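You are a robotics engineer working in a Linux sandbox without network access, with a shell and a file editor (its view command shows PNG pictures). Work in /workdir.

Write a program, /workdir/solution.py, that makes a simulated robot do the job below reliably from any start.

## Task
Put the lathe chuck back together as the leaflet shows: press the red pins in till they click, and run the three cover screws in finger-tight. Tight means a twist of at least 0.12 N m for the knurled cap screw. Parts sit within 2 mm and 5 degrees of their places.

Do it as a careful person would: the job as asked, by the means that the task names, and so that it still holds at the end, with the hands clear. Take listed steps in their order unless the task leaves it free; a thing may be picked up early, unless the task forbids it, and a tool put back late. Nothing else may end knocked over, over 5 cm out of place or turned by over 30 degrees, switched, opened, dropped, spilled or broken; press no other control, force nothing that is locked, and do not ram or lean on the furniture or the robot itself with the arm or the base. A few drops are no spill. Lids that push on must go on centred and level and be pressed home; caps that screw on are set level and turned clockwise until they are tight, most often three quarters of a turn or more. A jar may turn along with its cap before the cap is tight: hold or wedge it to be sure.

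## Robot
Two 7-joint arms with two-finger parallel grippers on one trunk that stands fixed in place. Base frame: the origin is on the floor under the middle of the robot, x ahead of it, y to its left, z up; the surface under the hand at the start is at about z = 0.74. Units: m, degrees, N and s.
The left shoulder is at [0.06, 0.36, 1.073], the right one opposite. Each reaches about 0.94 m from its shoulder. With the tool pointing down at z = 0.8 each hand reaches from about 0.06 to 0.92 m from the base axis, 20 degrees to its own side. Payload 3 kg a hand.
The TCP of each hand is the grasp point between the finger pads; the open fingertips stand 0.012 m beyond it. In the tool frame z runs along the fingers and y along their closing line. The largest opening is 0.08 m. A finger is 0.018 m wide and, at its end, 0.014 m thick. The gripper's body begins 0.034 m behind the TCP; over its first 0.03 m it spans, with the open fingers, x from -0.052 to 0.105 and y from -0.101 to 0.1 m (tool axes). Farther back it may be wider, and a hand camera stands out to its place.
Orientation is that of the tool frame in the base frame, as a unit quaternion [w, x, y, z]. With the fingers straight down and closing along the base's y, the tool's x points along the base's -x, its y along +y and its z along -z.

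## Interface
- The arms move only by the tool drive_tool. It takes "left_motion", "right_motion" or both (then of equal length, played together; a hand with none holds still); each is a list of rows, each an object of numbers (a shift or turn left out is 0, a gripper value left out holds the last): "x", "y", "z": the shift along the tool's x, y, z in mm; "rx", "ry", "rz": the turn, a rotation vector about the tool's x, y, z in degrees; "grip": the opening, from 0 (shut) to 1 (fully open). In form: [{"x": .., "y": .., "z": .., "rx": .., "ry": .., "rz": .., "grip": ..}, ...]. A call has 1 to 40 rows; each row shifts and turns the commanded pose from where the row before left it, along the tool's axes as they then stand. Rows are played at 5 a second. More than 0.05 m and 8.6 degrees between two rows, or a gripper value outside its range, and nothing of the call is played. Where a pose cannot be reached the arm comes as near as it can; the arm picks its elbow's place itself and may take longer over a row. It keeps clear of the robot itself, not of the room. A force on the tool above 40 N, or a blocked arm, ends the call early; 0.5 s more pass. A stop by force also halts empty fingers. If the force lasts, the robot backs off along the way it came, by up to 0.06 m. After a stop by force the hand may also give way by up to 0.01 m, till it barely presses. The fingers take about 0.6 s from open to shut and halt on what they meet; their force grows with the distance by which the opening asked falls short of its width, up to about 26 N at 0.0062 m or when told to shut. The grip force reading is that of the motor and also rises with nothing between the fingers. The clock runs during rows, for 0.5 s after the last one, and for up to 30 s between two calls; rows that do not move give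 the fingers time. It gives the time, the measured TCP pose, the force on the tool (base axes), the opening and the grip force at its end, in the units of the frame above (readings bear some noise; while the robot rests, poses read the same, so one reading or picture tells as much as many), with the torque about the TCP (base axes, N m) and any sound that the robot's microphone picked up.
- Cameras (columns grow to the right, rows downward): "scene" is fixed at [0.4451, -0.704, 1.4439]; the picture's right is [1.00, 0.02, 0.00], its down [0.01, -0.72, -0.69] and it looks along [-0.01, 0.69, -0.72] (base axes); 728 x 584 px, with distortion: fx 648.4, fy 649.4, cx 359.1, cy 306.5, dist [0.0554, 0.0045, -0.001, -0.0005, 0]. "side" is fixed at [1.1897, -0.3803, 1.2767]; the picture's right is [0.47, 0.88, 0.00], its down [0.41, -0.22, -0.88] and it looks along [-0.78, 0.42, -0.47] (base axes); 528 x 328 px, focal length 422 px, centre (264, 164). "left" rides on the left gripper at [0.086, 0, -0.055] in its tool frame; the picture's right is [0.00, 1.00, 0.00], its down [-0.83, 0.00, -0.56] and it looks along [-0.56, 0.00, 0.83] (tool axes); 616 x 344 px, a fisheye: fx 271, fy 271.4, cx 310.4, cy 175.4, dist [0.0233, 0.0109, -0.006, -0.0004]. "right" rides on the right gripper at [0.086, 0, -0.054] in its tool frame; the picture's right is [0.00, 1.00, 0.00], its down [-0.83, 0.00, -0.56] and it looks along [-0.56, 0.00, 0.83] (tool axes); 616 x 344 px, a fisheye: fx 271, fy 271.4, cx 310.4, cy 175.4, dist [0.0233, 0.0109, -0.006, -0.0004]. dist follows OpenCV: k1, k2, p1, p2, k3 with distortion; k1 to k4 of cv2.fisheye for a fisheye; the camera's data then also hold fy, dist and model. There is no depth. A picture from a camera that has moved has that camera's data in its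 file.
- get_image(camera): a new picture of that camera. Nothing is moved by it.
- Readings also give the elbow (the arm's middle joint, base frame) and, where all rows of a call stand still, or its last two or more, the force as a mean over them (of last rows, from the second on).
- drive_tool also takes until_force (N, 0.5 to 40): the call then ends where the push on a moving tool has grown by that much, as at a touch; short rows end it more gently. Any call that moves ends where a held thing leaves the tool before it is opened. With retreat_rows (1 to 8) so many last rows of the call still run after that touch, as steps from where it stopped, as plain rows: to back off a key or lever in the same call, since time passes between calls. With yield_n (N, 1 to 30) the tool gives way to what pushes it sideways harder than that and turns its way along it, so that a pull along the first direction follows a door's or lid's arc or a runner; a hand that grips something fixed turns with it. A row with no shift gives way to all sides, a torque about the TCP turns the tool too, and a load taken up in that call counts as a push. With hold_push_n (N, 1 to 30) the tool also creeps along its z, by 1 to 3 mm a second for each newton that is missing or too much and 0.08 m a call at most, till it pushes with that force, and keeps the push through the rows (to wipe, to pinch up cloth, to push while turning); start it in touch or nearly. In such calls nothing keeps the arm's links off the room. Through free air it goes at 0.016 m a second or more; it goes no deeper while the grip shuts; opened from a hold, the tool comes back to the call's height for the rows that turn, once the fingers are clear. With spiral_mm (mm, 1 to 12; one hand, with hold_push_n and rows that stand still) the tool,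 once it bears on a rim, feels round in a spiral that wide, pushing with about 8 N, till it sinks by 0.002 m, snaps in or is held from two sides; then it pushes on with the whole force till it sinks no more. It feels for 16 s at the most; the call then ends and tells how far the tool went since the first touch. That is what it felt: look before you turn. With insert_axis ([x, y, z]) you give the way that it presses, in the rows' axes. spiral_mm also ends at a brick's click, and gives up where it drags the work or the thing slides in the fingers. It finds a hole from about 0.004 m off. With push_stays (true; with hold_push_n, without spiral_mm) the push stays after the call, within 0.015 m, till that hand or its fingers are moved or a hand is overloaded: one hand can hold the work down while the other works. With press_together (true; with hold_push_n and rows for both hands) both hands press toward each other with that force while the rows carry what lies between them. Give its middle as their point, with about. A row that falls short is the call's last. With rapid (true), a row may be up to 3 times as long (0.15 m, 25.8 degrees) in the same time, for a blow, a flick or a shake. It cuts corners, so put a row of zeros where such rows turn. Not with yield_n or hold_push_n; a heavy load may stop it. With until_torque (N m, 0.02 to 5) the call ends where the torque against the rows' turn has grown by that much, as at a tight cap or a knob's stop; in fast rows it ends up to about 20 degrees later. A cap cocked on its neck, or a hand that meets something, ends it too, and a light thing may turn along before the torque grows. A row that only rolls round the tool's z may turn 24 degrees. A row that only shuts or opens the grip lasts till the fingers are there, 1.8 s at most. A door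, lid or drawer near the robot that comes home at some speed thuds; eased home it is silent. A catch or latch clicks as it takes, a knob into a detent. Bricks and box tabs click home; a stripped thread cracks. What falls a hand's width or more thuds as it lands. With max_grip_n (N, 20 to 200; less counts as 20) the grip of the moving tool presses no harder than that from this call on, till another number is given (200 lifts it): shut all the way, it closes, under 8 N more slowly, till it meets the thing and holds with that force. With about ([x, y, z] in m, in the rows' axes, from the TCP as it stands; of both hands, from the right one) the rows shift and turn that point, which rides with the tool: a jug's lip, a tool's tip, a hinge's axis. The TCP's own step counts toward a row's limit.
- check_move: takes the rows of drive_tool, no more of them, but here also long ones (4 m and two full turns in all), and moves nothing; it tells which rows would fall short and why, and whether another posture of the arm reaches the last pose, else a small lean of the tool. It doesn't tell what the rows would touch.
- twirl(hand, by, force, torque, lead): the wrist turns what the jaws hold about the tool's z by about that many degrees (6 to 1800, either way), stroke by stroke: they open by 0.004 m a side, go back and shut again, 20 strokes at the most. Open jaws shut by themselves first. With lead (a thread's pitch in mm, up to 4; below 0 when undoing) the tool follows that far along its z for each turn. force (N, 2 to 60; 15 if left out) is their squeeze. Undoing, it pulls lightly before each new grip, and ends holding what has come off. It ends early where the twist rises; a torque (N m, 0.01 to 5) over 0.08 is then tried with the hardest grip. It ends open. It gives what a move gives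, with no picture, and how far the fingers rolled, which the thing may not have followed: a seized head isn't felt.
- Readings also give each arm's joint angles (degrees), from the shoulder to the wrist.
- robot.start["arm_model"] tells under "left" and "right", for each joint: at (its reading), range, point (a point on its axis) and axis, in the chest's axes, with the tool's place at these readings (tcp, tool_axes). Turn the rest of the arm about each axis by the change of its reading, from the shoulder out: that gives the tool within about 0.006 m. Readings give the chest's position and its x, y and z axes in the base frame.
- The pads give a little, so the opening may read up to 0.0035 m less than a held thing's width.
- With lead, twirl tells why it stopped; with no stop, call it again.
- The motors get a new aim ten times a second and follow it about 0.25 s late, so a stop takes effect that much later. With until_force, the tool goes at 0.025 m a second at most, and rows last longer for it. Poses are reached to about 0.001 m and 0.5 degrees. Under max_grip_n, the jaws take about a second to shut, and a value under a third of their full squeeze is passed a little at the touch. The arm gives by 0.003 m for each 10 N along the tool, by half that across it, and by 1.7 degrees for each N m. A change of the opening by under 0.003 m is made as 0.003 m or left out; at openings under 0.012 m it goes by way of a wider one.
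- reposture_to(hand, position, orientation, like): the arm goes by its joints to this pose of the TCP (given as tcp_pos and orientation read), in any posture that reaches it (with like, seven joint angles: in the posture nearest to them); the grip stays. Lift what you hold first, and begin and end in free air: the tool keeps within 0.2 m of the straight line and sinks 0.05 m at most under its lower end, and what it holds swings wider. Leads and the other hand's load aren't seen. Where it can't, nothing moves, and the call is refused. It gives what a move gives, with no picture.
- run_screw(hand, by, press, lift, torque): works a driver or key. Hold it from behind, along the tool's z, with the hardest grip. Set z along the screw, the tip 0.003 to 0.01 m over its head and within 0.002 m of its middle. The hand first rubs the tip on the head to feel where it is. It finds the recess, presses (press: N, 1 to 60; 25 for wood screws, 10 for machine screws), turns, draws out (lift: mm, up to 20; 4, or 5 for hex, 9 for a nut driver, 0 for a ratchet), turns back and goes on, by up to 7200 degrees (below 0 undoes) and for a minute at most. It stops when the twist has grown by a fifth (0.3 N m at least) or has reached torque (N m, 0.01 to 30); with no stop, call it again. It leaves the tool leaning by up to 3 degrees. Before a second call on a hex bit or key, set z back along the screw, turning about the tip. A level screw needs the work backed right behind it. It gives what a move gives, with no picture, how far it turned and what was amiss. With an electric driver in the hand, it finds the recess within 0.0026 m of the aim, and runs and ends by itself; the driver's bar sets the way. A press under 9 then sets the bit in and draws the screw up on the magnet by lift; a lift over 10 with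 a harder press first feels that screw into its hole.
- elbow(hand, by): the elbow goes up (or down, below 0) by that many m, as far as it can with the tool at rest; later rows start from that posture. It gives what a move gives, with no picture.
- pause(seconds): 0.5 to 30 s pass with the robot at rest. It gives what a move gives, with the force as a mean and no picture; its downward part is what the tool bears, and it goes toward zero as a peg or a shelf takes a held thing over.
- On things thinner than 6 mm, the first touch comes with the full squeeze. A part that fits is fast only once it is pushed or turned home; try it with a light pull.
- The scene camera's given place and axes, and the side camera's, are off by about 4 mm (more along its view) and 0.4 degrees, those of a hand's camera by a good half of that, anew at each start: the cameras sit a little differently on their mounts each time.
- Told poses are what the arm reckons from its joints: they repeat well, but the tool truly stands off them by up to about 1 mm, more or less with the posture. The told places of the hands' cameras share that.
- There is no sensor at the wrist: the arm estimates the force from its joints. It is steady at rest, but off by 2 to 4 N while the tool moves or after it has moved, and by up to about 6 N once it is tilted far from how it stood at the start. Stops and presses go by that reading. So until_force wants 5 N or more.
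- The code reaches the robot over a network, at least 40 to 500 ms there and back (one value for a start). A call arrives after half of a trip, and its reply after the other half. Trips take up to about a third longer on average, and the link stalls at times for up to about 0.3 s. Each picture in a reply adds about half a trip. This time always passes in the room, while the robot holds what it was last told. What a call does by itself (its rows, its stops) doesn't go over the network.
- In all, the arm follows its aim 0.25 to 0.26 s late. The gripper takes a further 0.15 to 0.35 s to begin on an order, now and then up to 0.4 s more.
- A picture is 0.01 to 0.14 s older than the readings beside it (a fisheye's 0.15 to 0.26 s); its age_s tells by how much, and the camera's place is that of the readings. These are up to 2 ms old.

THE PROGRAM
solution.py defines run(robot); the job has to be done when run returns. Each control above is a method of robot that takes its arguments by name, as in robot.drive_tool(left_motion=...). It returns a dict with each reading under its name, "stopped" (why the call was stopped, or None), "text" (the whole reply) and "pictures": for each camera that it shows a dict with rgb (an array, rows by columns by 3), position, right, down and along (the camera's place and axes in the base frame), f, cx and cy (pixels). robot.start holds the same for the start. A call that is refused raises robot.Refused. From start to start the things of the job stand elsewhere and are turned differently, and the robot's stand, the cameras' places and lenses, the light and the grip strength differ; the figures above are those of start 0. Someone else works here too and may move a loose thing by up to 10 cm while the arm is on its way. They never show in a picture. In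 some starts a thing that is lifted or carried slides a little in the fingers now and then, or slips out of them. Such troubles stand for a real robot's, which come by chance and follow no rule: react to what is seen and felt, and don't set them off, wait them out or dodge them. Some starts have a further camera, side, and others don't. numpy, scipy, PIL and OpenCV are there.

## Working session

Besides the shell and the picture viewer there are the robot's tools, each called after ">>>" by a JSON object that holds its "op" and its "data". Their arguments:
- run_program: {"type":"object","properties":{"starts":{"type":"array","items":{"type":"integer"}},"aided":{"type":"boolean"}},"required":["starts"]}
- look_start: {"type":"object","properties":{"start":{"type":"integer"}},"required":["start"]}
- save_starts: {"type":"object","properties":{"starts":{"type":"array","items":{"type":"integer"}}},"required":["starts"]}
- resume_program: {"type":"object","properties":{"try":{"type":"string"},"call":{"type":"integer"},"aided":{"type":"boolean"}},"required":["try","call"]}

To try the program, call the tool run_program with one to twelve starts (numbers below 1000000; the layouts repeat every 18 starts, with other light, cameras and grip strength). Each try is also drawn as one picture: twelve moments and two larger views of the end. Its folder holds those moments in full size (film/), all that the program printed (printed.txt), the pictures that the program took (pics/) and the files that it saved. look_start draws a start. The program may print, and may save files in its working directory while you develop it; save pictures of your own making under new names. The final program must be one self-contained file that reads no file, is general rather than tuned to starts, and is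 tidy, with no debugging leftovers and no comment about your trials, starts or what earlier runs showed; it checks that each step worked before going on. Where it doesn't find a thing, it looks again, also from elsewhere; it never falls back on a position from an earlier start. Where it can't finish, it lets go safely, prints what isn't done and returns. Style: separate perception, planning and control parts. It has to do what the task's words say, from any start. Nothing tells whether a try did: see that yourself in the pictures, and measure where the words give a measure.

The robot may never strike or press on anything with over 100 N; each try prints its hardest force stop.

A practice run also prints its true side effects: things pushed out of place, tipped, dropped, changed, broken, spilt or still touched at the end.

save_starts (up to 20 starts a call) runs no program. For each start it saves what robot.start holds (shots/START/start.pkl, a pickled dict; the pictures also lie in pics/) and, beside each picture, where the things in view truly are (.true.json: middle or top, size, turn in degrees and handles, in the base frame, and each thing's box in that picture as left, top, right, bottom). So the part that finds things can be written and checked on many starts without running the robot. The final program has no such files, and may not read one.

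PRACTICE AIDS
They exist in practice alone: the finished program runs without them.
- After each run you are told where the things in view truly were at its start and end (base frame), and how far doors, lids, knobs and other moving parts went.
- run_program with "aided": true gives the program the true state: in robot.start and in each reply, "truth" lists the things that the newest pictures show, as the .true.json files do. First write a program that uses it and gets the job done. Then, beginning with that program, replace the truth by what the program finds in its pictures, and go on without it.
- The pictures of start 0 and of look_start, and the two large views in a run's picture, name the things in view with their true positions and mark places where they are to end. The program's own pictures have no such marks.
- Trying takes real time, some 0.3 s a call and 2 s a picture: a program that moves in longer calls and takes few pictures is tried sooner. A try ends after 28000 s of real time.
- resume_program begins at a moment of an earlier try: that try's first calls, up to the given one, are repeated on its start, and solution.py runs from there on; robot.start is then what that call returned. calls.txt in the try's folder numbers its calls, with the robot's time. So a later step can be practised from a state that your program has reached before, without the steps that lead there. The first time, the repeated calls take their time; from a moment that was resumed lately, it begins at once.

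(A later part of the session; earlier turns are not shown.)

```bash
cd /workdir; cat src/i_job.py
```

```text
# ======================================================================================================
# The job
# ======================================================================================================

class Job:
    ATTEMPTS = 11
    # Rounds of places for the left camera, mirrored for the right one: x, y, and the tool's yaw and pitch.
    OVERVIEWS = [[(420, 200, 180, 20), (660, 330, 180, 20)], [(600, 30, 180, 30), (430, 400, 180, 28)],
                 [(380, 10, 180, 15), (670, 220, 150, 22)]]

    def __init__(self, robot):
        link, self.scene = Link(robot), Scene()
        kinematics = {side: Kinematics(robot.start, side) for side in ("left", "right")}
        self.planner = Planner(self.scene, [model.pivots[0] for model in kinematics.values()])
        self.left, self.right = self.arms = [Arm(link, self.planner, *item) for item in kinematics.items()]
        self.left.other, self.right.other = self.right, self.left
        self.seats = ([Seat(GEAR), Seat(RING)] + [Seat(shape, angle) for shape in (PINION, PIN) for angle in PIN_ANGLES]
                      + [Seat(COVER, SCREW_ANGLES[0])] + [Seat(SCREW, angle) for angle in SCREW_ANGLES])

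    def run(self):
        for seat in self.seats:
            earlier = self.seats[:self.seats.index(seat)]
            if all(other.done or other.shape is seat.shape for other in earlier):
                self.persist(seat)
        self.clear_hands()
        for seat in self.seats:
            if not seat.done:
                print("Not done: the %s at %d degrees round the chuck." % (seat.shape.name, seat.angle))
        if all(seat.done for seat in self.seats):
            print("The chuck is together: the pins are pressed home and the screws are tight.")

    def persist(self, seat):
        """Fits one part, looking afresh and trying again after each setback."""
        lost = False
        for attempt in range(self.ATTEMPTS):
            try:
                if attempt:
                    self.recover(seat, attempt, lost)
                elif not self.scene.loose(seat.shape):
                    self.survey(seat.shape, rounds=1)
                return self.fit(seat)
            except Setback as setback:
                print("Setback with the %s: %s." % (seat.shape.name, setback))
                lost = isinstance(setback, Lost)
        self.clear_hands()

    def recover(self, seat, attempt, lost):
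        """Frees the hands, and looks for a part that is astray: on the chuck if it may be there, then on the table."""
        astray = seat.part is None and not any(arm.load for arm in self.arms)
        fell_on_chuck = lost and any(self.scene.over_chuck(place(arm.tool), 50) for arm in self.arms)
        self.clear_hands()
        if astray and self.left.chuck is not None and (fell_on_chuck or attempt % 4 == 0) and self.search_chuck(seat):
            return
        if seat.part is None and (astray or not self.scene.loose(seat.shape)):
            self.survey(seat.shape, rounds=1 + attempt // 3)

    def clear_hands(self):
        """Leaves tight places, lays down what the hands hold, and parks them."""
        for action in (self.back_out, self.empty_hand, Arm.park, self.let_go):
            for arm in sorted(self.arms, key=lambda arm: arm.load is not None):
                try:
                    action(arm)
                except Setback as setback:
                    print("Setback while clearing the hands: %s." % setback)

    @staticmethod
    def back_out(arm):
        if arm.load is None and arm.way_out and arm.opening > 2.5:
            arm.grip(min(arm.opening + 7, FULL_OPENING))
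        arm.withdraw()

    def empty_hand(self, arm):
        if arm.load:
            arm.take_turn()
            self.set_down(arm)

    @staticmethod
    def let_go(arm):
        """The last resort for a load: it is lowered where the hand is, until it touches."""
        if arm.load:
            arm.way_out = [arm.tool]
            arm.feel(raised(arm.tool, TABLE - arm.tool[2, 3]), 6, 10)
            arm.release(min(arm.opening + 10, FULL_OPENING))
            arm.withdraw()

    # ---- looking ----

    def survey(self, needed, rounds):
        """Looks over the table, from further places as long as the chuck or the part needed is missing."""
        wanted, views = Counter(seat.shape for seat in self.seats if seat.part is None), []
        if self.scene.chuck is None:
            for arm in self.arms:
                if arm.tool[2, 3] < 1060:
                    arm.move(raised(arm.tool, 1070 - arm.tool[2, 3]))
        for done, spots in enumerate(self.OVERVIEWS, 1):
            for arm in sorted(self.arms, key=lambda arm: arm.parked):
                views += self.overview(arm, spots)
            read_scene(self.scene, views, wanted)
            if done >= rounds and self.scene.loose(needed) and self.scene.leaflet is not None:
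                break
        if not self.scene.loose(needed):
            raise Setback("it is nowhere to be seen")
        for arm in sorted(self.arms, key=lambda arm: arm.parked):
            if arm.chuck is None:
                self.measure_chuck(arm)

    @staticmethod
    def overview(arm, spots):
        arm.take_turn()
        arm.grip(FULL_OPENING)
        views = []
        for x, y, yaw, pitch in spots:
            tool = downward(np.zeros(3), yaw * arm.sign, pitch)
            arm.travel(frame(origin=vector(x, y * arm.sign, 1145) - place(tool @ arm.mount)) @ tool)
            views.append(arm.look())
        if arm.mount_score < 0.65:
            fit = calibrate_mount(views)
            if fit.score > arm.mount_score:
                arm.mount, arm.mount_score = fit.pose, fit.score
        for view in views:
            view.mount = arm.mount
        return views

    def measure_chuck(self, arm):
        """Each arm measures the chuck for itself, so that its own errors drop out."""
        views = arm.close_views(place(self.scene.chuck), (160, 200))
        fit = locate_chuck(self.scene.chuck, views, (0, 60) if arm.other.chuck is None else (0,))
        if fit.score < CHUCK.least_score:
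            if arm.other.chuck is None:
                self.scene.chuck = None
            raise Setback("the chuck is not where it seemed to be")
        arm.chuck = self.scene.chuck = fit.pose

    def search_chuck(self, seat):
        """Tells whether the seat's part is found on the chuck, in its seat or out of it."""
        arm, expected = seat.arm or self.left, seat.pose(self.scene.chuck, seat.let_go)
        views = arm.close_views(place(expected), (170, 210))
        part = find_on_chuck(self.scene, seat.shape, views, expected)
        if part:
            self.scene.parts.append(part)
            if seat.holds(part, self.scene.chuck):
                seat.arm, seat.part, part.fitted = arm, part, True
        return part is not None

    def inspect(self, arm, part):
        views = arm.close_views(part.centre, (190, 240) if isinstance(part.shape, Disc) else (140, 180, 230), [part])
        if not locate(self.scene, part, views):
            self.scene.parts.remove(part)
            self.scene.dismissed.append((part.shape, part.centre))
            raise Setback("it is not where it was seen")

    def inspect_with_either(self, arm, part):
        """Has the other arm look if this one cannot; returns the one that did."""
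        with suppress(NoWay):
            self.inspect(arm, part)
            return arm
        self.scene.dismissed.append((part.shape, part.centre))
        self.inspect(arm.other, part)
        return arm.other

    def check_hold(self, arm):
        """Looks at how the part sits in the fingers now."""
        shape, held = arm.load
        fit = locate_held(shape, arm.look(), held)
        if fit.score < GLANCE_SCORE:
            raise Setback("it cannot be made out in the fingers")
        arm.load = shape, fit.pose

    # ---- fetching ----

    def fetch(self, seat):
        """Ends with a part for the seat in a hand, held the way it goes in; returns that arm."""
        part = self.scene.easiest(seat.shape)
        arm = self.left if part.centre[1] > (150 if seat.shape in (PIN, SCREW) else 0) else self.right
        try:
            for _ in range(4):
                arm = self.inspect_with_either(arm, part)
                grasp = plan_grasp(self.planner, [arm, arm.other], part, seat)
                if grasp.arm is not arm:
                    arm = grasp.arm
                    self.inspect(arm, part)
                    grasp = plan_grasp(self.planner, [arm], part, seat)
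                self.pick(grasp, part)
                if grasp.direct:
                    return self.hand_over(arm, seat) if seat.shape in (PIN, SCREW) else arm
                part = self.set_down(arm)
            raise Setback("it will not lie so that it can be taken")
        except Setback:
            self.scene.troubles.append(part.centre)
            raise

    def pick(self, grasp, part):
        arm, hover = grasp.arm, raised(grasp.tool, HOVER)
        arm.grip(grasp.opening)
        arm.travel(hover)
        arm.settle(hover, 1.5)
        if self.scene.trouble_with(part) < 2 and has_moved(self.scene, part, arm.look()):
            raise Setback("it has been moved")
        arm.way_out = [hover]
        self.scene.misses.append(grasp.tool)
        if arm.feel(raised(grasp.tool, 10), 10, 5) > 3 or arm.feel(grasp.tool, 8, 2) > 1.6:
            raise Setback("the fingers met something on the way down")
        held = inverse(arm.tool) @ part.pose
        if not arm.close_on(grasp.width):
            raise Setback("the fingers closed to %.1f mm, which is not its width" % arm.opening)
        held[1, 3] -= apply(held, part.shape.head * Z)[1]
        arm.load = part.shape, held
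        self.scene.parts.remove(part)
        arm.withdraw()
        self.scene.misses.pop()

    def set_down(self, arm):
        """Lays the load on the table; returns it as a loose part."""
        tool = plan_set_down(self.planner, arm)
        arm.travel(raised(tool, HOVER))
        arm.way_out = [raised(tool, HOVER)]
        arm.feel(raised(tool, -1), 6)
        part = Part(arm.load[0], arm.tool @ arm.load[1])
        arm.release(min(arm.opening + 10, FULL_OPENING))
        arm.withdraw()
        self.scene.parts.append(part)
        return part

    def hand_over(self, holder, seat):
        """The other hand takes the pin or screw by its head, so that it points along that hand's fingers."""
        taker, shape = holder.other, seat.shape
        offer, take = plan_meeting(self.planner, holder, place(seat.pose(self.scene.chuck)))
        holder.travel(offer)
        holder.settle(offer, 1.5)
        offered = holder.tool @ holder.load[1]
        taker.grip(shape.width + 8)
        taker.travel(offered @ take @ shift(z=-70))
        taker.way_out, holder.way_out = [taker.tool], [holder.tool @ shift(z=-50)]
        for _ in range(3):
            taker.move(offered @ take @ shift(z=-22), 15)
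            expected, fit = offered, locate_offered(shape, taker.look(), offered, holder.tool)
            if fit.score < GLANCE_SCORE:
                raise Setback("the other hand cannot make it out")
            offered = fit.pose
            holder.load = shape, inverse(holder.tool) @ offered
            if np.abs(difference(expected, offered)[:5]).max() < 2:
                break
        taker.move(offered @ take @ shift(z=-14))
        if taker.feel(offered @ take, 8, 2) > 1.6 or not taker.close_on(shape.width):
            raise Setback("the other hand did not get hold of it")
        held = inverse(taker.tool) @ offered @ take @ shift(z=HEAD_GRIP)
        held[1, 3] = 0
        holder.release(22)
        taker.load, taker.way_out = (shape, held), []
        holder.withdraw()
        taker.take_turn()
        return taker

    # ---- fitting ----

    def fit(self, seat):
        if seat.part is None:
            seat.arm = self.fetch(seat)
            self.insert(seat.arm, seat)
        finish = {PINION: self.push_pinion, PIN: self.press_pin, COVER: self.check_cover, SCREW: self.run_screw_in}
        if seat.shape in finish:
            finish[seat.shape](seat.arm, seat)
        seat.done = True
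        for arm in self.arms:
            arm.withdraw()

    def insert(self, arm, seat):
        """Lines the part up with its seat, feels it in as far as it goes freely, and lets go."""
        def tool(short):
            return seat.pose(arm.chuck, short) @ turn(Z, roll) @ inverse(arm.load[1])

        def short_of_let_go():
            return (place(tool(seat.let_go)) - place(arm.tool)) @ way

        if seat.shape is SCREW:
            yaw, stroke = plan_stroke(self.planner, arm, seat)
            roll = yaw_of(seat.pose(arm.chuck)) - yaw
        else:
            cost = placing_costs(self.planner, arm, seat, arm.load[1][None])[0]
            if not np.isfinite(cost).any():
                raise Setback("the hand cannot reach its place")
            roll = seat.rolls[cost.argmin()]
        way = unit(place(tool(0)) - place(tool(1)))
        arm.travel(tool(seat.entry + 5))
        arm.way_out = [arm.tool, raised(arm.tool, 25)]
        self.check_hold(arm)
        arm.move(tool(seat.entry + 1))
        arm.settle(tool(seat.entry - 2))
        beyond = 0 if seat.shape is PINION else 2
        arm.feel(tool(seat.let_go - beyond), 8, 2.5)
        if short_of_let_go() > 1.8:
            arm.search(way, 10, 4)
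            arm.feel(tool(seat.let_go - beyond), 8, 2.5)
        if short_of_let_go() > 1.8:
            raise Setback("it stuck %.1f mm short of its place" % short_of_let_go())
        if seat.shape is SCREW:
            self.start_thread(arm, stroke)
        arm.release(seat.release_opening)
        seat.part = Part(seat.shape, seat.pose(self.scene.chuck), fitted=True)
        self.scene.parts.append(seat.part)

    def unseat(self, seat, reason):
        self.scene.parts.remove(seat.part)
        seat.part = None
        raise Lost(reason)

    def come_to(self, arm, pose, opening):
        """Brings the fingers to a pose at the chuck, from close by or from anywhere."""
        if not arm.way_out:
            arm.take_turn()
            arm.grip(opening)
            arm.travel(raised(pose, 25))
        arm.way_out = [pose, raised(pose, 25)]
        arm.settle(pose, 1.2)
        arm.grip(opening)

    def push_pinion(self, arm, seat):
        """Pushes the pinion home with the side of the shut fingers."""
        def tool(short):
            return downward(place(seat.pose(arm.chuck, short + PAD_HALF)) + 5.5 * Z, yaw)

        yaws = yaw_of(arm.chuck) + seat.angle + np.array([0, 180])
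        yaw = yaws[np.abs(wrap(yaws - yaw_of(arm.tool))).argmin()]
        self.come_to(arm, tool(seat.let_go + 5), 0)
        short = arm.feel(tool(-4), 14, 2) - 4
        log("NOTE pinion", short)
        if short < -1.4:
            self.unseat(seat, "it is not in its bore")
        if short > 1.5:
            raise Setback("it stands %.1f mm out of its bore" % short)

    def head_height(self, arm, seat, yaw):
        """Feels with the shut fingertips how far the head of a pin or screw stands above where it is to end."""
        self.come_to(arm, seat.fingertips(arm.chuck, seat.let_go + 5, yaw), 0)
        height = arm.feel(seat.fingertips(arm.chuck, -4, yaw), 7, 1.5) - 4
        arm.move(arm.way_out[0])
        log("NOTE height", height)
        if height < -2.5:
            self.unseat(seat, "it is not in its hole")
        return height

    def press_pin(self, arm, seat):
        """Presses the pin, harder each time, until it has clicked down."""
        yaw = yaw_of(arm.tool) if arm.way_out else 180
        height, clicked = self.head_height(arm, seat, yaw), False
        if not (3.6 < height < 8.5 or abs(height) < 1.2):
            self.unseat(seat, "it does not stand in its hole")
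        for step, force in ((1, 34), (2, 39), (3, 39), (4, 39)):
            arm.drive(arm.rows_to(seat.fingertips(arm.chuck, -30, yaw), step), until_force=force)
            clicked = clicked or arm.link.heard("snap")
            if self.head_height(arm, seat, yaw) < (1.5 if clicked else 0.8):
                return
        raise Setback("it does not click down")

    def check_cover(self, arm, seat):
        """Looks whether the cover lies flat with its ears over the holes; if not, it counts as loose again."""
        arm.withdraw()
        home, cover = seat.pose(arm.chuck), seat.part
        fit = locate_disc(cover, arm.close_views(place(home), (170, 210), [cover]))
        error = wrap(difference(home, fit.pose), 120)
        log("NOTE cover", error)
        if fit.score < COVER.least_score:
            self.unseat(seat, "it is not on the chuck")
        if np.abs(error).max() > 1.7:
            cover.pose, cover.fitted, seat.part = fit.pose, False, None
            raise Setback("it does not lie in its place")

    def start_thread(self, arm, stroke):
        """The first stroke, about the screw's own axis however it sits in the fingers."""
        axis, angles = place(arm.tool @ arm.load[1]), np.arange(8, stroke + 1, 8)
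        arm.drive(arm.rows_through(upright(axis - vector(z=angles * SCREW_PITCH / 360), -angles)
                                   @ frame(origin=-axis) @ arm.tool), until_torque=0.3)

    def run_screw_in(self, arm, seat):
        """Turns the screw in until its head is felt to be down, and then until it is measured to be tight."""
        yaw, stroke = plan_stroke(self.planner, arm, seat)
        for _ in range(4):
            height = self.head_height(arm, seat, yaw_of(arm.tool) if arm.way_out else yaw)
            if height > 1.2:
                self.run_down(arm, seat, yaw, stroke, height)
            elif self.tighten(arm, seat, yaw, height):
                return
        raise Setback("it does not get tight")

    def run_down(self, arm, seat, yaw, stroke, height):
        """Turns the screw by a little more than its head has left to go."""
        for _ in range(2 + int(2000 / stroke)):
            self.regrip(arm, seat, yaw, max(height - 1.5, -0.3))
            arm.drive([{"rz": 24, "z": 24 * SCREW_PITCH / 360}] * (stroke // 24), until_torque=0.5)
            height -= ((yaw + 10 - yaw_of(arm.tool)) % 360 - 10) * SCREW_PITCH / 360
            arm.release(seat.release_opening)
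            if height < -0.5:
                break

    def tighten(self, arm, seat, yaw, height):
        """Twists till the pads slip, easing to a halt; tells whether the screw has twice borne the twist asked for."""
        twists = [0.0]
        while len(twists) < 12:
            self.regrip(arm, seat, yaw, height - 0.9)
            arm.drive([{"rz": step} for step in [12] * 4 + [3] * 2 + [0.5] * 8])
            twists.append(arm.release(seat.release_opening))
            log("NOTE twist", twists[-1])
            if sorted(twists)[-2] >= TIGHT:
                return True
        return False

    def regrip(self, arm, seat, yaw, height):
        """Swings the open fingers back to this yaw, and shuts them on a screw head that stands at this height."""
        pose = downward(place(seat.pose(arm.chuck, height)) + HEAD_GRIP * Z, yaw)
        arm.grip(seat.release_opening)
        back = (yaw - yaw_of(arm.tool) + 30) % 360 - 30
        count = int(np.ceil(abs(back) / 24))
        if count:
            arm.drive([{"rz": float(-back / count)}] * count)
        arm.way_out = [raised(pose, 35)]
        arm.settle(pose, 0.9)
        if not arm.close_on(SCREW.width):
            self.unseat(seat, "it is not in its hole")


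def run(robot):
    Job(robot).run()
```

```bash
cd /workdir; cat src/f_planning.py src/h_control.py
```

```text
# ======================================================================================================
# Planning: where the hands can be, and how they get there
# ======================================================================================================

class Setback(Exception):
    """A step did not work out; the job looks afresh and tries it again."""


class Lost(Setback):
    """A part has left the fingers, or is not where it was put."""


class NoWay(Setback):
    """A move was not begun, for want of a route or because the robot refused it."""


class Kinematics:
    """An arm's joints, from the model that the robot gives at the start."""
    EASY_POSTURE = np.array([15.0, 15, 10, 130, 0, 45, 0])
    STIFFNESS = np.array([0.3, 0.06, 0.3, 0.06, 0.15, 0.06, 0])
    MARGINS = np.array([(10, -10), (8, -8), (10, -10), (15, -7), (10, -10), (8, -8), (14, -14)])

    def __init__(self, start, side):
        model = start["arm_model"][side]
        chest = frame(np.transpose(start["chest axes"]), 1000 * np.array(start["chest position"]))
        self.inward = -1 if side == "left" else 1
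        self.rest, self.limits = np.array(model["at"]), np.array(model["range"], float)
        self.pivots = apply(chest, 1000 * np.array(model["point"]))
        self.axes = unit(np.array(model["axis"]) @ chest[:3, :3].T)
        self.tool = chest @ frame(np.transpose(model["tool_axes"]), 1000 * np.array(model["tcp"]))

    def forward(self, joints):
        """The tool poses, and the joints' pivots and axes, for a stack of postures."""
        carried, pivots, axes = frame() * np.ones((len(joints), 1, 1)), [], []
        for pivot, axis, angle in zip(self.pivots, self.axes, (joints - self.rest).T):
            pivots.append(apply(carried, pivot))
            axes.append(carried[:, :3, :3] @ axis)
            carried = carried @ frame(origin=pivot) @ turn(axis, angle) @ frame(origin=-pivot)
        return carried @ self.tool, np.stack(pivots, 1), np.stack(axes, 1)

    def solve(self, goals):
        """An easy posture for each goal, and whether it gets there well within the joints' ranges."""
        joints = np.tile(self.EASY_POSTURE, (len(goals), 1))
        (low, high), middle = (self.limits + self.MARGINS).T, self.limits[6].mean()
        joints[:, 6] = self.twist_to(goals, joints)
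        for step in range(40):
            tools, pivots, axes = self.forward(joints)
            twist = Rotation.from_matrix(goals[:, :3, :3] @ np.swapaxes(tools[:, :3, :3], 1, 2)).as_rotvec()
            error = np.hstack([place(goals) - place(tools), 300 * twist])
            jacobian = np.radians(np.dstack([np.cross(axes, place(tools)[:, None] - pivots), 300 * axes]))
            ease = (self.EASY_POSTURE - joints) * self.STIFFNESS * (step < 28)
            change = self.joint_step(jacobian, error, ease)
            free = ~(((joints <= low) & (change < 0)) | ((joints >= high) & (change > 0))) | (np.arange(7) == 6)
            change = self.joint_step(jacobian * free[..., None], error, ease * free)
            joints += change * np.minimum(1, 20 / (np.abs(change).max(1, keepdims=True) + 1e-9))
            joints[:, :6] = np.clip(joints[:, :6], low[:6], high[:6])
            joints[:, 6] = middle + wrap(joints[:, 6] - middle)
        return joints, (np.linalg.norm(error, axis=1) < 1.5) & (joints[:, 6] > low[6]) & (joints[:, 6] < high[6])

    @staticmethod
    def joint_step(jacobian, error, ease):
        """The change of the joints nearest to `ease` that takes the tool's error away."""
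        gain = jacobian @ np.linalg.inv(np.swapaxes(jacobian, 1, 2) @ jacobian + 0.03 * np.eye(6))
        return ease + (gain @ (error - (ease[:, None] @ jacobian)[:, 0])[..., None])[..., 0]

    def twist_to(self, goals, joints):
        tools, _, axes = self.forward(joints)
        step = inverse(tools) @ goals
        roll = np.degrees(np.arctan2(step[:, 1, 0] - step[:, 0, 1], step[:, 0, 0] + step[:, 1, 1]))
        return joints[:, 6] + roll * np.sign((axes[:, 6] * axis_of(tools)).sum(1))

    def strain(self, joints):
        return np.abs((joints - self.EASY_POSTURE) * self.STIFFNESS).sum(-1) / 10

    def cramp(self, joints):
        """How near the wrist is to the end of its roll, and the elbow to being folded up or stretched out."""
        roll_left, elbow = np.abs(joints[..., 6, None] - self.limits[6]).min(-1), joints[..., 3]
        cramp = 0.8 * ramp(roll_left, 40, 14) + 2.5 * ramp(elbow, 150, 168) + 3 * ramp(elbow, 50, 28)
        return np.where(elbow < 28, np.inf, cramp)

    def link_balls(self, joints):
        """The centres of balls of LINK_RADIUS that hold the forearm, which bulges to one side of the wrist."""
        _, pivots, axes = self.forward(joints)
        line = pivots[:, 4:5] + np.linspace(0, 1, 6)[:, None] * (pivots[:, 3:4] - pivots[:, 4:5])
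        return np.hstack([line, line[:, :3] + self.inward * vector(62, 58, 40)[:, None] * axes[:, 5:6]])


LINK_RADIUS, WRIST_RADIUS, BASE_RADIUS, GREATEST_STRAIN = 68.0, 47.0, 125.0, 3.0
# The gripper's body, the camera on its strut, and what stands out from the wrist, in the tool's frame.
HAND_BOXES = [((-21, -102, -55), (21, 102, -35)), ((-27, -102, -126), (27, 102, -55)),
              ((-52, -19, -78), (-27, 19, -44)), ((72, -13, -84), (108, 13, -49)), ((27, -6, -98), (72, 6, -69)),
              ((-33, -40, -110), (33, 40, -78)), ((-33, 30, -157), (33, 94, -112))]


def box_points(low, high, spacing):
    counts = 1 + np.ceil(np.subtract(high, low) / spacing).astype(int)
    points = vector(*combinations(*map(np.linspace, low, high, counts)))
    return points[box_distance(points, low, high) > -0.1]


def hand_balls(opening, load=None):
    """Points on the hand, and on the part (shape, pose in the hand) it carries, with the room each is to keep."""
    fingers = np.vstack([box_points(low, high, 6 if high[2] > 0 else 11) for low, high in finger_boxes(opening)])
    angle, back = combinations(np.arange(0, 360, 30), np.linspace(-110, -260, 5))
    rest = [box_points(low, high, 19 if high[2] > -50 else 36) for low, high in HAND_BOXES]
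    points = np.vstack([fingers] + rest + [WRIST_RADIUS * heading(angle) + vector(z=back)])
    room = np.interp(points[:, 2], (-200, -35, -34, PAD_BACK - 1, PAD_BACK), (8, 3, 2, 2, 0.8))
    if load:
        carried = apply(load[1], load[0].skin[::2])
        points, room = np.vstack([points, carried]), np.r_[room, np.zeros(len(carried))]
    return points, room


class Planner:
    def __init__(self, scene, shoulders):
        self.scene, self.shoulders = scene, shoulders

    def room(self, tools, opening, ignore=(), load=None):
        """For each tool pose, the room to spare towards the things on the table, and towards the table."""
        points, keep = hand_balls(opening, load)
        placed = apply(tools, points)
        clearance = np.min([self.scene.clearance(placed, ignore)]
                           + [level_distance(placed, shoulder) - BASE_RADIUS for shoulder in self.shoulders], 0)
        return (clearance - keep).min(-1), (placed[..., 2] - TABLE - keep).min(-1)

    def link_room(self, arm, joints):
        centres = arm.kinematics.link_balls(joints)
        return np.minimum(self.scene.clearance(centres), centres[..., 2] - TABLE).min(-1) - LINK_RADIUS

    def costs(self, arm, tools, opening, ignore=(), load=None, wish=8.0):
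        """What each tool pose costs in tightness and strain (infinite where it cannot be taken), and its posture."""
        cost, joints = np.full(len(tools), np.inf), np.zeros((len(tools), 7))
        room, above = np.hstack([np.zeros((2, 0))] + [self.room(tools[i:i + 200], opening, ignore, load)
                                                      for i in range(0, len(tools), 200)])
        free = (room > 0) & (above > -0.1) & (place(tools)[:, 1] * arm.sign > -270)
        if free.any():
            joints[free], reached = arm.kinematics.solve(tools[free])
            strain = arm.kinematics.strain(joints[free])
            cost[free] = np.where(reached & (strain < GREATEST_STRAIN) & (self.link_room(arm, joints[free]) > 0),
                                  strain + arm.kinematics.cramp(joints[free]) + 4 * ramp(room[free], wish, 0) ** 2, np.inf)
        return cost, joints

    def lifts(self, arm, pose):
        """The pose and those straight above it that the arm can take, as (pose, posture)."""
        poses = raised(pose, np.array([0, 25, 50, 80, 130, 200, 280]))
        poses = poses[poses[:, 2, 3] <= max(pose[2, 3], 1100)]
        joints, reached = arm.kinematics.solve(poses)
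        clear = self.room(poses, arm.opening, load=arm.load)[0] > 0
        reached &= clear & (arm.kinematics.strain(joints) < GREATEST_STRAIN)
        count = 1 + int(np.cumprod(reached[1:]).sum())
        return list(zip(poses[:count], joints[:count]))

    def route(self, arm, goal, refused):
        """Stops (pose, posture) that lead to the goal: straight up and down at the ends, by the joints between.
        A stop without a posture is reached in a straight line. No leg is like one of those refused."""
        def usable(leg):
            return all(np.abs(leg - other).max() > 7 for other in refused) and self.leg_room(arm, *leg) > margin

        rises, falls = [(arm.tool, arm.joints)] + self.lifts(arm, arm.tool)[1:], self.lifts(arm, goal)
        ends = sorted(product(rises, falls), key=lambda pair: sum(pose[2, 3] for pose, _ in pair))
        turning = downward(vector(*combinations([430], (150 * arm.sign, 330 * arm.sign), (950, 1070))), 180)
        detours = [[]] + [[stop] for stop in zip(turning, arm.kinematics.solve(turning)[0])]
        for margin, between in product((15, 6), detours):
            for rise, fall in ends:
                stops = [rise] + between + [fall]
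                if all(usable(np.array([a[1], b[1]])) for a, b in zip(stops, stops[1:])):
                    return [(rise[0], None)] + stops[1:] + [(goal, None)]
        raise NoWay("there is no clear way for the %s hand" % arm.side)

    def leg_room(self, arm, start, end):
        joints = start + np.linspace(0, 1, 6 + int(np.abs(end - start).max() / 7))[:, None] * (end - start)
        tools = arm.kinematics.forward(joints)[0]
        room, above = self.room(tools, arm.opening, load=arm.load)
        other, hand = arm.other, apply(tools, hand_balls(arm.opening)[0][::2])
        to_hand = cKDTree(apply(other.tool, hand_balls(other.opening)[0])).query(hand)[0].min()
        to_links = cKDTree(other.kinematics.link_balls(other.joints[None])[0]).query(hand)[0].min() - LINK_RADIUS
        return min(room.min(), above.min() - 15, self.link_room(arm, joints).min(), to_hand - 10, to_links)

    def viewpoints(self, arm, target, earlier, distances, ignore):
        """The best tool poses from which the camera has a clear, close view of the target, unlike the earlier views."""
        yaw, pitch, distance = combinations(np.arange(0, 360, 30), (-22, 0, 18, 34), distances)
        tools = downward(np.zeros(3), yaw, pitch)
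        cameras = tools @ arm.mount
        eyes = target - distance[:, None] * axis_of(cameras)
        tools = frame(origin=eyes - place(cameras)) @ tools
        cost, joints = self.costs(arm, raised(tools, -18), FULL_OPENING, wish=15)
        cost += 6 * ramp(self.scene.sight(eyes, target, ignore), 6, 0)
        cost += distance / 40 + np.abs(pitch) / 25 + np.abs(joints - arm.joints).max(1) / 120
        for view in earlier:
            cost += 6 * ramp(angle_between(eyes - target, place(view.pose) - target), 45, 15)
        return [tools[i] for i in np.argsort(cost)[:9:3] if np.isfinite(cost[i])]


# ======================================================================================================
# Control: one arm's moves, grip and camera
# ======================================================================================================

class Link:
    """The robot, and its latest readings."""

    def __init__(self, robot):
        self.robot, self.reply = robot, robot.start

    def heard(self, sound):
        return any(line.startswith("heard") and sound in line for line in self.reply["text"].splitlines())

    def call(self, tool, **arguments):
        try:
            self.reply = getattr(self.robot, tool)(**arguments)
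        except self.robot.Refused as refusal:
            raise NoWay("the robot refused a move: %s" % refusal) from refusal
        return self.reply


class Arm:
    def __init__(self, link, planner, side, kinematics):
        self.link, self.planner, self.side, self.kinematics = link, planner, side, kinematics
        self.sign, self.other, self.parked = 1 if side == "left" else -1, None, False
        self.mount, self.mount_score = CAMERA_MOUNT, 0.0
        self.chuck = None  # the chuck's pose by this arm's own reckoning
        self.load = None  # (shape, pose in the tool's frame) of what it holds
        self.way_out = []  # poses through which it can leave the tight place it is in

    def reading(self, name):
        return np.array(self.link.reply["%s_%s" % (self.side, name)], float)

    @property
    def tool(self):
        w, x, y, z = self.reading("orientation")
        return frame(Rotation.from_quat([x, y, z, w]).as_matrix(), 1000 * self.reading("tcp_pos"))

    @property
    def joints(self):
        return self.reading("joint angles")

    @property
    def opening(self):
        return 1000 * float(self.reading("width"))

    def look(self):
        picture = self.link.robot.get_image(camera=self.side)["pictures"][self.side]
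        return View(picture, self.tool, self.mount, self.opening)

    def call(self, tool, **arguments):
        """Runs one of the robot's moves, and tells why it was stopped, if it was."""
        self.parked = False
        stopped = self.link.call(tool, **arguments)["stopped"]
        if self.load and (self.opening < 2.5 or "left the tool" in (stopped or "")):
            shape, self.load = self.load[0], None
            raise Lost("the %s slipped out of the fingers" % shape.name)
        return stopped

    def drive(self, rows, **options):
        return self.call("drive_tool", **{self.side + "_motion": rows}, **options)

    def grip(self, opening):
        if abs(opening - self.opening) > 1.5:
            self.drive([{"grip": float(np.clip(opening / FULL_OPENING, 0, 1))}])

    def close_on(self, width):
        """Shuts the fingers, and tells whether they hold something of this width, or of any if it is None."""
        self.grip(0)
        return self.opening > 2.5 if width is None else -3.2 < self.opening - width < 1

    def release(self, opening):
        """Lets go; tells what twist about the vertical went off the hand. The torque reading drifts while the arm
        moves, but not while only the fingers do."""
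        self.load, before = None, self.reading("ft_torque")
        self.grip(opening)
        return (before - self.reading("ft_torque"))[2]

    def rows_through(self, poses):
        steps = [difference(a, b) for a, b in zip([self.tool] + list(poses), poses)]
        return [dict(zip(("x", "y", "z", "rx", "ry", "rz"), map(float, step))) for step in steps]

    def rows_to(self, goal, step):
        change = difference(self.tool, goal)
        count = int(np.clip(np.ceil(max(np.linalg.norm(change[:3]) / step, np.linalg.norm(change[3:]) / 8)), 1, 39))
        return self.rows_through(self.tool @ motion(change * np.linspace(0, 1, count + 1)[1:, None])) + [{}]

    def move(self, goal, step=25.0):
        """A straight move through free air."""
        stopped = self.drive(self.rows_to(goal, step))
        if stopped:
            raise Setback("a move of the %s hand was stopped: %s" % (self.side, stopped))

    def settle(self, goal, within=0.8):
        """Moves to a goal nearby and works off what error is left."""
        for gain in (1, 0.7, 0.7):
            error = difference(self.tool, goal)
            if np.linalg.norm(error[:3]) < within and np.linalg.norm(error[3:]) < 0.7 * within:
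                break
            self.move(self.tool @ motion(gain * error), 15)

    def feel(self, goal, force, step=3.0):
        """Moves towards the goal until it meets this force; tells how far short of the goal it ended."""
        way, short = unit(place(goal) - place(self.tool)), np.inf
        for _ in range(4):
            stopped = self.drive(self.rows_to(goal, step), until_force=force)
            before, short = short, float((place(goal) - place(self.tool)) @ way)
            if not stopped or short < 1 or before - short < 0.8:
                break
        return short

    def search(self, way, force, width):
        """Presses along a direction of the base frame and feels round in a spiral for the hole."""
        self.drive([{}] * 4, hold_push_n=force, spiral_mm=width, insert_axis=list(map(float, way @ self.tool[:3, :3])))

    def withdraw(self):
        while self.way_out:
            self.move(self.way_out.pop(0), 15)

    def reposture(self, pose, joints):
        x, y, z, w = map(float, Rotation.from_matrix(pose[:3, :3]).as_quat())
        stopped = self.call("reposture_to", hand=self.side, position=list(map(float, place(pose) / 1000)),
                            orientation=[w, x, y, z], like=list(map(float, joints)))
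        if stopped:
            raise Setback("a move of the %s hand was stopped: %s" % (self.side, stopped))

    def travel(self, goal):
        """Goes to a pose by a planned route, and by another one if the robot refuses that."""
        refused = []
        while len(refused) < 8:
            stops, leg = self.planner.route(self, goal, refused), np.zeros((2, 7))
            try:
                for pose, joints in stops:
                    if joints is not None:
                        leg = np.array([self.joints, joints])
                        self.reposture(pose, joints)
                    elif np.abs(difference(self.tool, pose)).max() > 3:
                        self.move(pose)
                return
            except NoWay:
                refused.append(leg)
        raise NoWay("the robot refuses every way for the %s hand" % self.side)

    def travel_to_any(self, goals):
        for goal in goals:
            with suppress(NoWay):
                return self.travel(goal)
        raise NoWay("the %s hand cannot get there" % self.side)

    def park(self):
        if not self.parked:
            self.travel(downward(vector(400, 470 * self.sign, 1050), 180))
            self.parked = True

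    def take_turn(self):
        """Has the other hand make room; if this one hems it in, this one leaves first."""
        try:
            self.other.park()
        except NoWay:
            self.park()
            self.other.park()

    def close_views(self, target, distances, ignore=()):
        """Two pictures of a place from different sides."""
        self.take_turn()
        self.grip(FULL_OPENING)
        views = []
        for _ in range(2):
            self.travel_to_any(self.planner.viewpoints(self, target, views, distances, ignore))
            views.append(self.look())
        return views
```

```bash
cd /workdir; cat src/g_grasps.py src/e_close.py
```

```text
# ======================================================================================================
# Planning: how parts are taken, passed on and put in their places
# ======================================================================================================

HOVER, HEAD_GRIP, PINION_GRIP = 45.0, 14.0, 6.0
TIGHT = 0.125  # N m

# Tool poses that close from `opening` on a part `width` wide (None if unknown), and how awkward each one is.
Grips = namedtuple("Grips", "tools width opening cost")
Grasp = namedtuple("Grasp", "arm tool width opening direct")


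class Seat:
    """A place in the chuck, at an angle round it, and the part that has been set into it."""

    def __init__(self, shape, angle=0):
        self.shape, self.angle, self.part, self.arm, self.done = shape, angle, None, None, False

    def pose(self, chuck, short=0.0):
        """The part's pose when it is home, or short of that by so much."""
        if isinstance(self.shape, Disc):
            return chuck @ upright((self.shape.seat + short) * Z, self.angle)
        if self.shape is PINION:
            home = lying(PINION_HOME * heading(self.angle) - BORE_DEPTH * Z, self.angle + 180)
        else:
            home = lying(HOLE_CIRCLE * heading(self.angle) + (self.shape is SCREW) * EAR_TOP * Z, self.angle, -90)
        return chuck @ home @ shift(z=-short)

    def fingertips(self, chuck, height, yaw):
        """The tool's pose with its fingertips this far over where the head of the pin or screw is to end."""
        return downward(place(self.pose(chuck, height)) + (FINGERTIP - self.shape.back) * Z, yaw)

    def holds(self, part, chuck):
        """Whether the part is in this seat, if not yet home."""
        off = inverse(self.pose(chuck)) @ part.pose
        return level_distance(place(off), 0) < 2.5 and angle_between(axis_of(off), Z) < 8 and abs(off[2, 3]) < self.let_go + 3

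    @property
    def entry(self):
        """How far short of home the part is lined up with its place."""
        if isinstance(self.shape, Disc):
            return 14 - self.shape.seat
        return self.shape.tip + (RIM_RADIUS - PINION_HOME + 6 if self.shape is PINION else 6)

    @property
    def let_go(self):
        """How far short of home the fingers let go of it."""
        return {PINION: 14.0, PIN: 5.0, SCREW: 6.7}.get(self.shape, 0.0)

    @property
    def release_opening(self):
        return self.shape.width + 7

    @property
    def rolls(self):
        """The turns about its own axis with which the part may go in."""
        return {COVER: PIN_ANGLES, PINION: (0, -7, 7, -13, 13)}.get(self.shape, tuple(range(0, 360, 30)))


def pinch(point, yaw, pitch):
    """Tool poses whose fingertips reach down to the point and no lower, however they lean."""
    corner = 5 * np.abs(np.sin(np.radians(pitch)))
    return downward(point + vector(z=corner), yaw, pitch) @ shift(x=4 * np.sign(pitch), z=-FINGERTIP)


def astride(shape):
    """The tool's pose, in the frame of a rod that lies flat, with which the rod is taken to be put in: a pinion by
    its outer collar, a pin or screw by its shank with the head left free."""
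    above, along = (8.6, PINION_GRIP) if shape is PINION else (FINGERTIP + 1.2 - shape.radius, PAD_HALF + 2)
    return frame(np.stack([Z, Y, -X], 1), vector(above, 0, along))


def direct_grips(part):
    """Grips from which the part can go on to its seat. A disc is taken by its hub."""
    shape = part.shape
    if isinstance(shape, Disc):
        yaw, pitch = combinations(np.arange(0, 360, 15), (0, 15, 30, -15))
        return [Grips(part.pose @ pinch((shape.grip_height - FINGERTIP) * Z, yaw, pitch), shape.width,
                      shape.width + spare, cost + np.abs(pitch) / 8 + (shape is COVER) * np.abs(wrap(yaw, 120)) / 30)
                for spare, cost in ((20, 0), (8, 1.5))]
    if shape is PINION:
        roll, flip = combinations((0, -7, 7, -13, 13), (0, 180))
        tools = part.pose @ turn(Z, roll) @ shift(np.abs(roll) / 8) @ astride(shape) @ turn(Z, flip)
        return [Grips(tools, shape.width, shape.width + 12, np.abs(roll) / 4)]
    if abs(90 - angle_between(axis_of(part.pose), Z)) > 5:
        return []
    return [Grips((part.pose @ astride(shape))[None], shape.shank, shape.shank + spare, np.array([cost]))
            for spare, cost in ((12, 0), (6, 1))]


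def rough_grips(part, turns, width=None):
    """Grips that can only move a rod to where it lies better, with the hand turned from its axis by these angles.
    They aim to have the rod deep between the pads and near their middle."""
    shape = part.shape
    turned, pitch, sideways, outward = combinations(turns, (-22, -11, 0, 6, 12, 18, 25, 34, 45), (-5.5, 0, 5.5),
                                                    (5.5, 7, 8.5, 9.8))
    bearing = yaw_of(part.pose, 2) + turned
    along = shape.head + (shape.middle - shape.head) * np.abs(heading(turned)[:, 1]) * np.hypot(*axis_of(part.pose)[:2])
    aim, across = apply(part.pose, along[:, None] * Z), heading(bearing + 90)
    reach = ((apply(part.pose, shape.skin) - aim[:, None]) * across[:, None]).sum(-1)
    aim += across * (reach.max(1) + reach.min(1))[:, None] / 2
    tools = downward(aim, bearing, pitch) @ shift(x=-sideways, z=-outward)
    cost = np.abs(pitch) / 25 + outward / 2 + np.abs(sideways) / 5 + np.ptp(reach, axis=1) / 4
    return [Grips(tools, width, np.ptp(reach, axis=1).max() + spare, cost + 8 / spare) for spare in (10, 5)]


def grip_choices(part):
    """Kinds of grips, from the best to the last resort, and whether they are direct."""
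    yield True, direct_grips(part)
    if isinstance(part.shape, Rod):
        rise = abs(90 - angle_between(axis_of(part.pose), Z))
        square = rough_grips(part, range(0, 360, 30) if rise > 70 else (0, 180, 12, -12, 168, 192), part.shape.width)
        yield False, square + (rough_grips(part, (90, 270)) if rise < 25 and part.shape is not PINION else [])
        yield False, rough_grips(part, [turned for turned in range(0, 360, 15) if turned % 180])


def lowering(load, opening):
    """The tool's pitch, and its height over the table, at which its load rests best there; and how ill it rests."""
    shape, held = load
    pitch = np.arange(-45, 46)
    tools, (points, keep) = downward(np.zeros(3), 0, pitch), hand_balls(opening, load)
    needed = keep - apply(tools, points)[..., 2]
    height, drop = needed.max(1), needed.max(1) - needed[:, keep == 0].max(1)
    lean = angle_between(axis_of(tools @ held), Z)
    cost = drop + (lean if isinstance(shape, Disc) else np.abs(lean - 89.5)) / 8 + np.abs(pitch) / 60
    return pitch[cost.argmin()], height[cost.argmin()], cost.min()


def approach_costs(planner, arm, tools, opening, ignore=(), height=HOVER):
    """The cost of each tool pose, if it can also be reached straight down from that height."""
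    cost = planner.costs(arm, tools, opening, ignore, wish=4)[0]
    for share in (0.35, 1):
        kept = np.flatnonzero(np.isfinite(cost))
        cost[kept] += 0.1 * planner.costs(arm, raised(tools[kept], share * height), opening, ignore)[0]
    return cost


def placing_costs(planner, arm, seat, helds):
    """The cost of putting in a part held in each of these ways, for each roll with which it may go in."""
    def tools(short):
        return (seat.pose(planner.scene.chuck, short) @ turn(Z, seat.rolls) @ inverse(helds)[:, None]).reshape(-1, 4, 4)

    cost = planner.costs(arm, tools(seat.let_go), seat.shape.width, wish=0.5)[0]
    cost += approach_costs(planner, arm, tools(seat.entry), seat.release_opening)
    return (cost / 2 + angle_between(axis_of(tools(0)), -Z) / 10).reshape(len(helds), -1)


def misses(scene, tools):
    """How often the fingers have got no hold in about these poses."""
    return sum(((np.linalg.norm(place(tools) - place(missed), axis=1) < 4)
                & (angle_between(axis_of(tools, 0), axis_of(missed, 0)) < 9) for missed in scene.misses),
               np.zeros(len(tools), int))


def plan_grasp(planner, arms, part, seat):
    """The best grasp from which the part can go on to its seat, or failing that, one that can move it."""
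    for direct, families in grip_choices(part):
        options = []
        for rank, arm in enumerate(arms):
            for grips in families:
                cost = grips.cost + approach_costs(planner, arm, grips.tools, grips.opening, [part]) + 0.7 * rank
                cost += np.array([0, 3, np.inf])[np.minimum(misses(planner.scene, grips.tools), 2)]
                best = [i for i in np.argsort(cost)[:12 if direct else 60] if np.isfinite(cost[i])]
                helds = inverse(grips.tools[best]) @ part.pose
                if not direct:
                    cost[best] += [lowering((part.shape, held), grips.opening)[2] for held in helds]
                elif best and part.shape not in (PIN, SCREW):
                    cost[best] += placing_costs(planner, arm, seat, helds).min(1)
                options += [(cost[i], Grasp(arm, grips.tools[i], grips.width, grips.opening, direct))
                            for i in best if np.isfinite(cost[i])]
        if options:
            return min(options, key=lambda option: option[0])[1]
    raise Setback("no hand can get at the %s" % part.shape.name)


def plan_set_down(planner, arm):
    """A tool pose that lays the load on a free piece of the table, where it is easy to take again."""
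    (shape, held), opening = arm.load, min(arm.opening + 8, FULL_OPENING)
    pitch, height, _ = lowering(arm.load, opening)
    spots, chosen_spots = planner.scene.free_table, []
    remoteness = (level_distance(spots, place(arm.tool)) + 2 * level_distance(spots, vector(540, 250 * arm.sign))
                  + 1e3 * (planner.scene.clearance(spots + 8 * Z) < min(shape.radius + 40, 58))
                  + 4 * np.maximum(200 - level_distance(spots, place(planner.scene.chuck)), 0)
                  + 10 * sum(np.maximum(440 - level_distance(spots, shoulder), 0) for shoulder in planner.shoulders))
    while len(chosen_spots) < 12 and len(spots):
        chosen_spots.append(spots[remoteness.argmin()])
        remoteness = remoteness + 1e4 * (level_distance(spots, chosen_spots[-1]) < 50)
    rank, yaw = combinations(range(len(chosen_spots)), range(0, 360, 30))
    tools = downward(np.reshape(chosen_spots, (-1, 3))[rank] + (height + 0.2) * Z, yaw, pitch)
    cost = approach_costs(planner, arm, tools, opening) + rank / 3
    if isinstance(shape, Rod):
        rest = lying(place(tools @ held) * [1, 1, 0] + (TABLE + shape.radius) * Z, yaw_of(tools @ held, 2))
        cost += sum(np.minimum(planner.costs(arm, rest @ turn(X, swing) @ astride(shape), 30, wish=20)[0], 8)
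                    for swing in (-20, 0, 20)) / 3
    if not np.isfinite(cost).any():
        raise Setback("there is no free place to lay the %s down" % shape.name)
    return tools[cost.argmin()]


def plan_meeting(planner, holder, towards):
    """The pose in which one hand offers the head of its pin or screw, and the pose, in that part's frame,
    in which the other hand takes it with its fingers crossed to the first one's."""
    scene, taker = planner.scene, holder.other
    x, y, z, yaw, flip = combinations(np.arange(380, 660, 45), holder.sign * np.arange(-90, 231, 40), (850, 890, 950),
                                      (-20, 0, 20), (90, 270))
    spots = vector(x, y, z)
    cost = (level_distance(spots, towards) + level_distance(spots, place(holder.tool)) / 3 + 2 * (z - 850)) / 150
    cost += 6 * ramp(level_distance(spots, place(scene.chuck)), 150, 80) + (scene.support(spots) > TABLE) + np.abs(yaw) / 40
    offers, takes = downward(spots, 90 * holder.sign + yaw, -45), shift(z=-HEAD_GRIP) @ turn(Z, flip)
    for batch in np.array_split(np.argsort(cost), 8):
        taking = offers[batch] @ holder.load[1] @ takes[batch]
        total = cost[batch] + planner.costs(holder, offers[batch], 25, wish=35)[0]
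        total += (planner.costs(taker, taking, 25, wish=35)[0] + planner.costs(taker, taking @ shift(z=-70), 25)[0]) / 2
        if np.isfinite(total).any():
            return offers[batch[total.argmin()]], takes[batch[total.argmin()]]
    raise Setback("the hands find no place to meet")


def plan_stroke(planner, arm, seat):
    """The yaw at which the hand begins each clockwise stroke on a screw, and how far the stroke goes."""
    yaws = -np.arange(0, 360, 12)
    tools = downward(place(seat.pose(planner.scene.chuck)) + (HEAD_GRIP + 2) * Z, yaws)
    cost, joints = planner.costs(arm, tools, seat.release_opening)
    low, high = arm.kinematics.limits[6]
    ease = np.where(np.isfinite(cost), np.minimum(joints[:, 6] - low, high - joints[:, 6]) - 30, -1)
    for length in range(240, 47, -24):
        least = np.min([np.roll(ease, -step) for step in range(length // 12 + 1)], 0)
        if least.max() > 0:
            return yaws[least.argmax()], length
    raise Setback("there is no room to turn the screw")
# ======================================================================================================
# Perception: close looks at single things
# ======================================================================================================

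GLANCE_SCORE = 0.17  # how well a part has to fit a single picture, where its pose is nearly known
CLUTTER_SCORE = 0.4  # how well a rod has to fit among the chuck's many edges


def settled(scene, shape, pose):
    """A fitted pose, laid level if it is nearly so, and not sunk into what is under it."""
    if isinstance(shape, Disc):
        rest = scene.support(place(pose)[None])[0]
        flat = angle_between(axis_of(pose), Z) < 2.5
        return upright(vector(*pose[:2, 3], max(pose[2, 3], rest)), yaw_of(pose)) if flat else pose
    head, rise = apply(pose, shape.head * Z), 90 - angle_between(axis_of(pose), Z)
    rest = scene.support(head[None])[0] + shape.radius
    if scene.block is not None and level_distance(apply(cradles(scene.block), shape.head * Z), head).min() < 6:
        rest = TABLE + CRADLE_HEIGHT
    if abs(rise) < 9 and head[2] < rest + 3:
        head[2], rise = np.clip(head[2], rest, rest + 0.8), 0
    return lying(head, yaw_of(pose, 2), rise) @ shift(z=-shape.head)


def rod_guesses(scene, shape, views, centre, span):
    """The likeliest poses of a rod that lies or stands within `span` of a place."""
    spots = centre + vector(*combinations(*2 * [np.arange(-span, span + 1, 2.5)]))
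    spots[:, 2] = scene.support(spots)
    base, guesses = vector(*centre[:2], np.median(spots[:, 2])), []
    flat = lying(base + shape.radius * Z, np.arange(0, 360, 12)) @ shift(z=-shape.middle)
    for pose in list(flat) + [lying(base - shape.back * Z, 0, 90), lying(base + shape.tip * Z, 0, -90)]:
        score = scan(shape, views, pose, spots - base)
        guesses.append((score.max(), frame(origin=spots[score.argmax()] - base) @ pose))
    return [pose for _, pose in sorted(guesses, key=lambda guess: -guess[0])[:12]]


def locate_rod(scene, part, views):
    """Finds the head first, lying or standing, then tries every way in which the rod may point from there."""
    def refined(guesses, reach):
        return best_fit(shape, views, guesses, (4, 4, 4, 15, 15, 0.01), reach, shift(z=shape.head))

    shape = part.shape
    rough = refined(rod_guesses(scene, shape, views, part.centre, shape.tip / 2 + 8) + [part.pose], 4)
    yaw, rise = combinations(range(0, 360, 20), (0, 30, -25, 55))
    guesses = lying(apply(rough.pose, shape.head * Z), np.r_[yaw, 0], np.r_[rise, 90]) @ shift(z=-shape.head)
    return refined(np.concatenate([guesses, [rough.pose, settled(scene, shape, rough.pose)]]), 3.5)


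def locate_disc(part, views):
    nudges = np.vstack([np.zeros(3), 6 * heading(np.arange(0, 360, 60))])
    nudge, yaw = combinations(range(len(nudges)), range(0, 120, 10) if part.shape is COVER else [0])
    return best_fit(part.shape, views, part.pose @ upright(nudges[nudge], yaw), (4, 4, 3, 3, 3, 5), 6)


def fit_part(scene, part, views):
    return locate_disc(part, views) if isinstance(part.shape, Disc) else locate_rod(scene, part, views)


def find_on_chuck(scene, shape, views, expected):
    """A part that was lost over the chuck: in the pose expected, or anywhere on top."""
    def new(pose):
        return all(np.linalg.norm(place(pose) - place(part.pose)) > 15 for part in scene.parts if part.shape is shape)

    centres = apply(scene.chuck, vector(*combinations(*2 * [np.arange(-75, 76, 50)])))
    if isinstance(shape, Disc):
        guesses = upright(centres / 2 + place(expected) / 2)
    else:
        guesses = [pose for centre in centres for pose in rod_guesses(scene, shape, views, centre, 25)[:4]]
    rough = [fit_shape(shape, views, guess, (4, 4, 4, 15, 15, 5), (6, 3, 1.5), shift(z=shape.head))
             for guess in guesses if new(guess)]
    fits = [fit_part(scene, Part(shape, fit.pose), views) for fit in sorted(rough, key=lambda fit: -fit.score)[:4]]
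    kept = fit_shape(shape, views, expected, np.full(6, 1.5))
    fits.append(kept._replace(score=1.2 * kept.score))
    best = max((fit for fit in fits if new(fit.pose)), key=lambda fit: fit.score, default=None)
    least = CLUTTER_SCORE if isinstance(shape, Rod) else shape.least_score
    return Part(shape, best.pose) if best and best.score > least else None


def locate(scene, part, views):
    """Brings a part's pose, and the block's if that is in view, up to date; tells whether the part is there."""
    if scene.block is not None and level_distance(part.centre, place(scene.block)) < BLOCK_SIZE[1]:
        fit = fit_shape(BLOCK, views, scene.block, (3, 3, 0.01, 0.01, 0.01, 1.5))
        if fit.score > BLOCK.least_score:
            scene.block = fit.pose
    fit = fit_part(scene, part, views)
    if fit.score < part.shape.least_score:
        return False
    part.pose = settled(scene, part.shape, fit.pose)
    return True


def has_moved(scene, part, view):
    """Whether a picture in which the part should show fails to show it there."""
    fit = fit_shape(part.shape, [view], part.pose, np.full(6, 1.5), (4, 2, 1.2), shift(z=part.shape.middle))
    moved = np.linalg.norm(apply(fit.pose, part.shape.middle * Z) - part.centre)
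    return (fit.score < GLANCE_SCORE or moved > 2.5) and scene.sight(place(view.pose), part.centre, [part]) > 3


def locate_chuck(guess, views, turns):
    return best_fit(CHUCK, views, guess @ turn(Z, turns), (3, 3, 3, 0.01, 0.01, 2), reach=4)


def locate_gripped(shape, view, pose, holder, play, across):
    """A part between the pads of the tool `holder`: within `play` of this pose, unless it has plainly slid out
    (or across, by so much) or drooped."""
    pads = holder @ shift(z=FINGERTIP / 2)
    pivot, lever = inverse(pose) @ pads, apply(inverse(pads) @ pose, shape.middle * Z)[0]
    kept = fit_shape(shape, [view], pose, play, (5, 3, 2, 1.5, 1.2), pivot)
    x, z, droop = combinations(across, (0, 2, 4, 6, 8), np.arange(0, min(2 * abs(lever), 14) + 1, 7) * -np.sign(lever))
    guesses = pads @ shift(x, 0, z) @ turn(Y, droop) @ inverse(pads) @ pose
    spread = np.maximum(play, (0, 0, 1.5, 0, min(abs(lever), 4), 0))
    slid = max((fit_shape(shape, [view], guess, spread, (3, 2, 1.2, 1.2), pivot) for guess in guesses),
               key=lambda fit: fit.evidence)
    return slid if slid.evidence > 1.35 * kept.evidence else kept


def locate_offered(shape, view, pose, holder):
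    """The pose of a pin or screw that the other hand holds out."""
    return locate_gripped(shape, view, pose, holder, (0.8, 0.8, 0.8, 2.5, 2.5, 2.5), (-3, 0, 3))


def locate_held(shape, view, held):
    """The pose of a part in the frame of the tool that holds it, and whose camera this is."""
    return locate_gripped(shape, view.from_tool(), held, frame(), (0.5, 0.3, 0.5, 1, 1.5, 1.5), [0])
```

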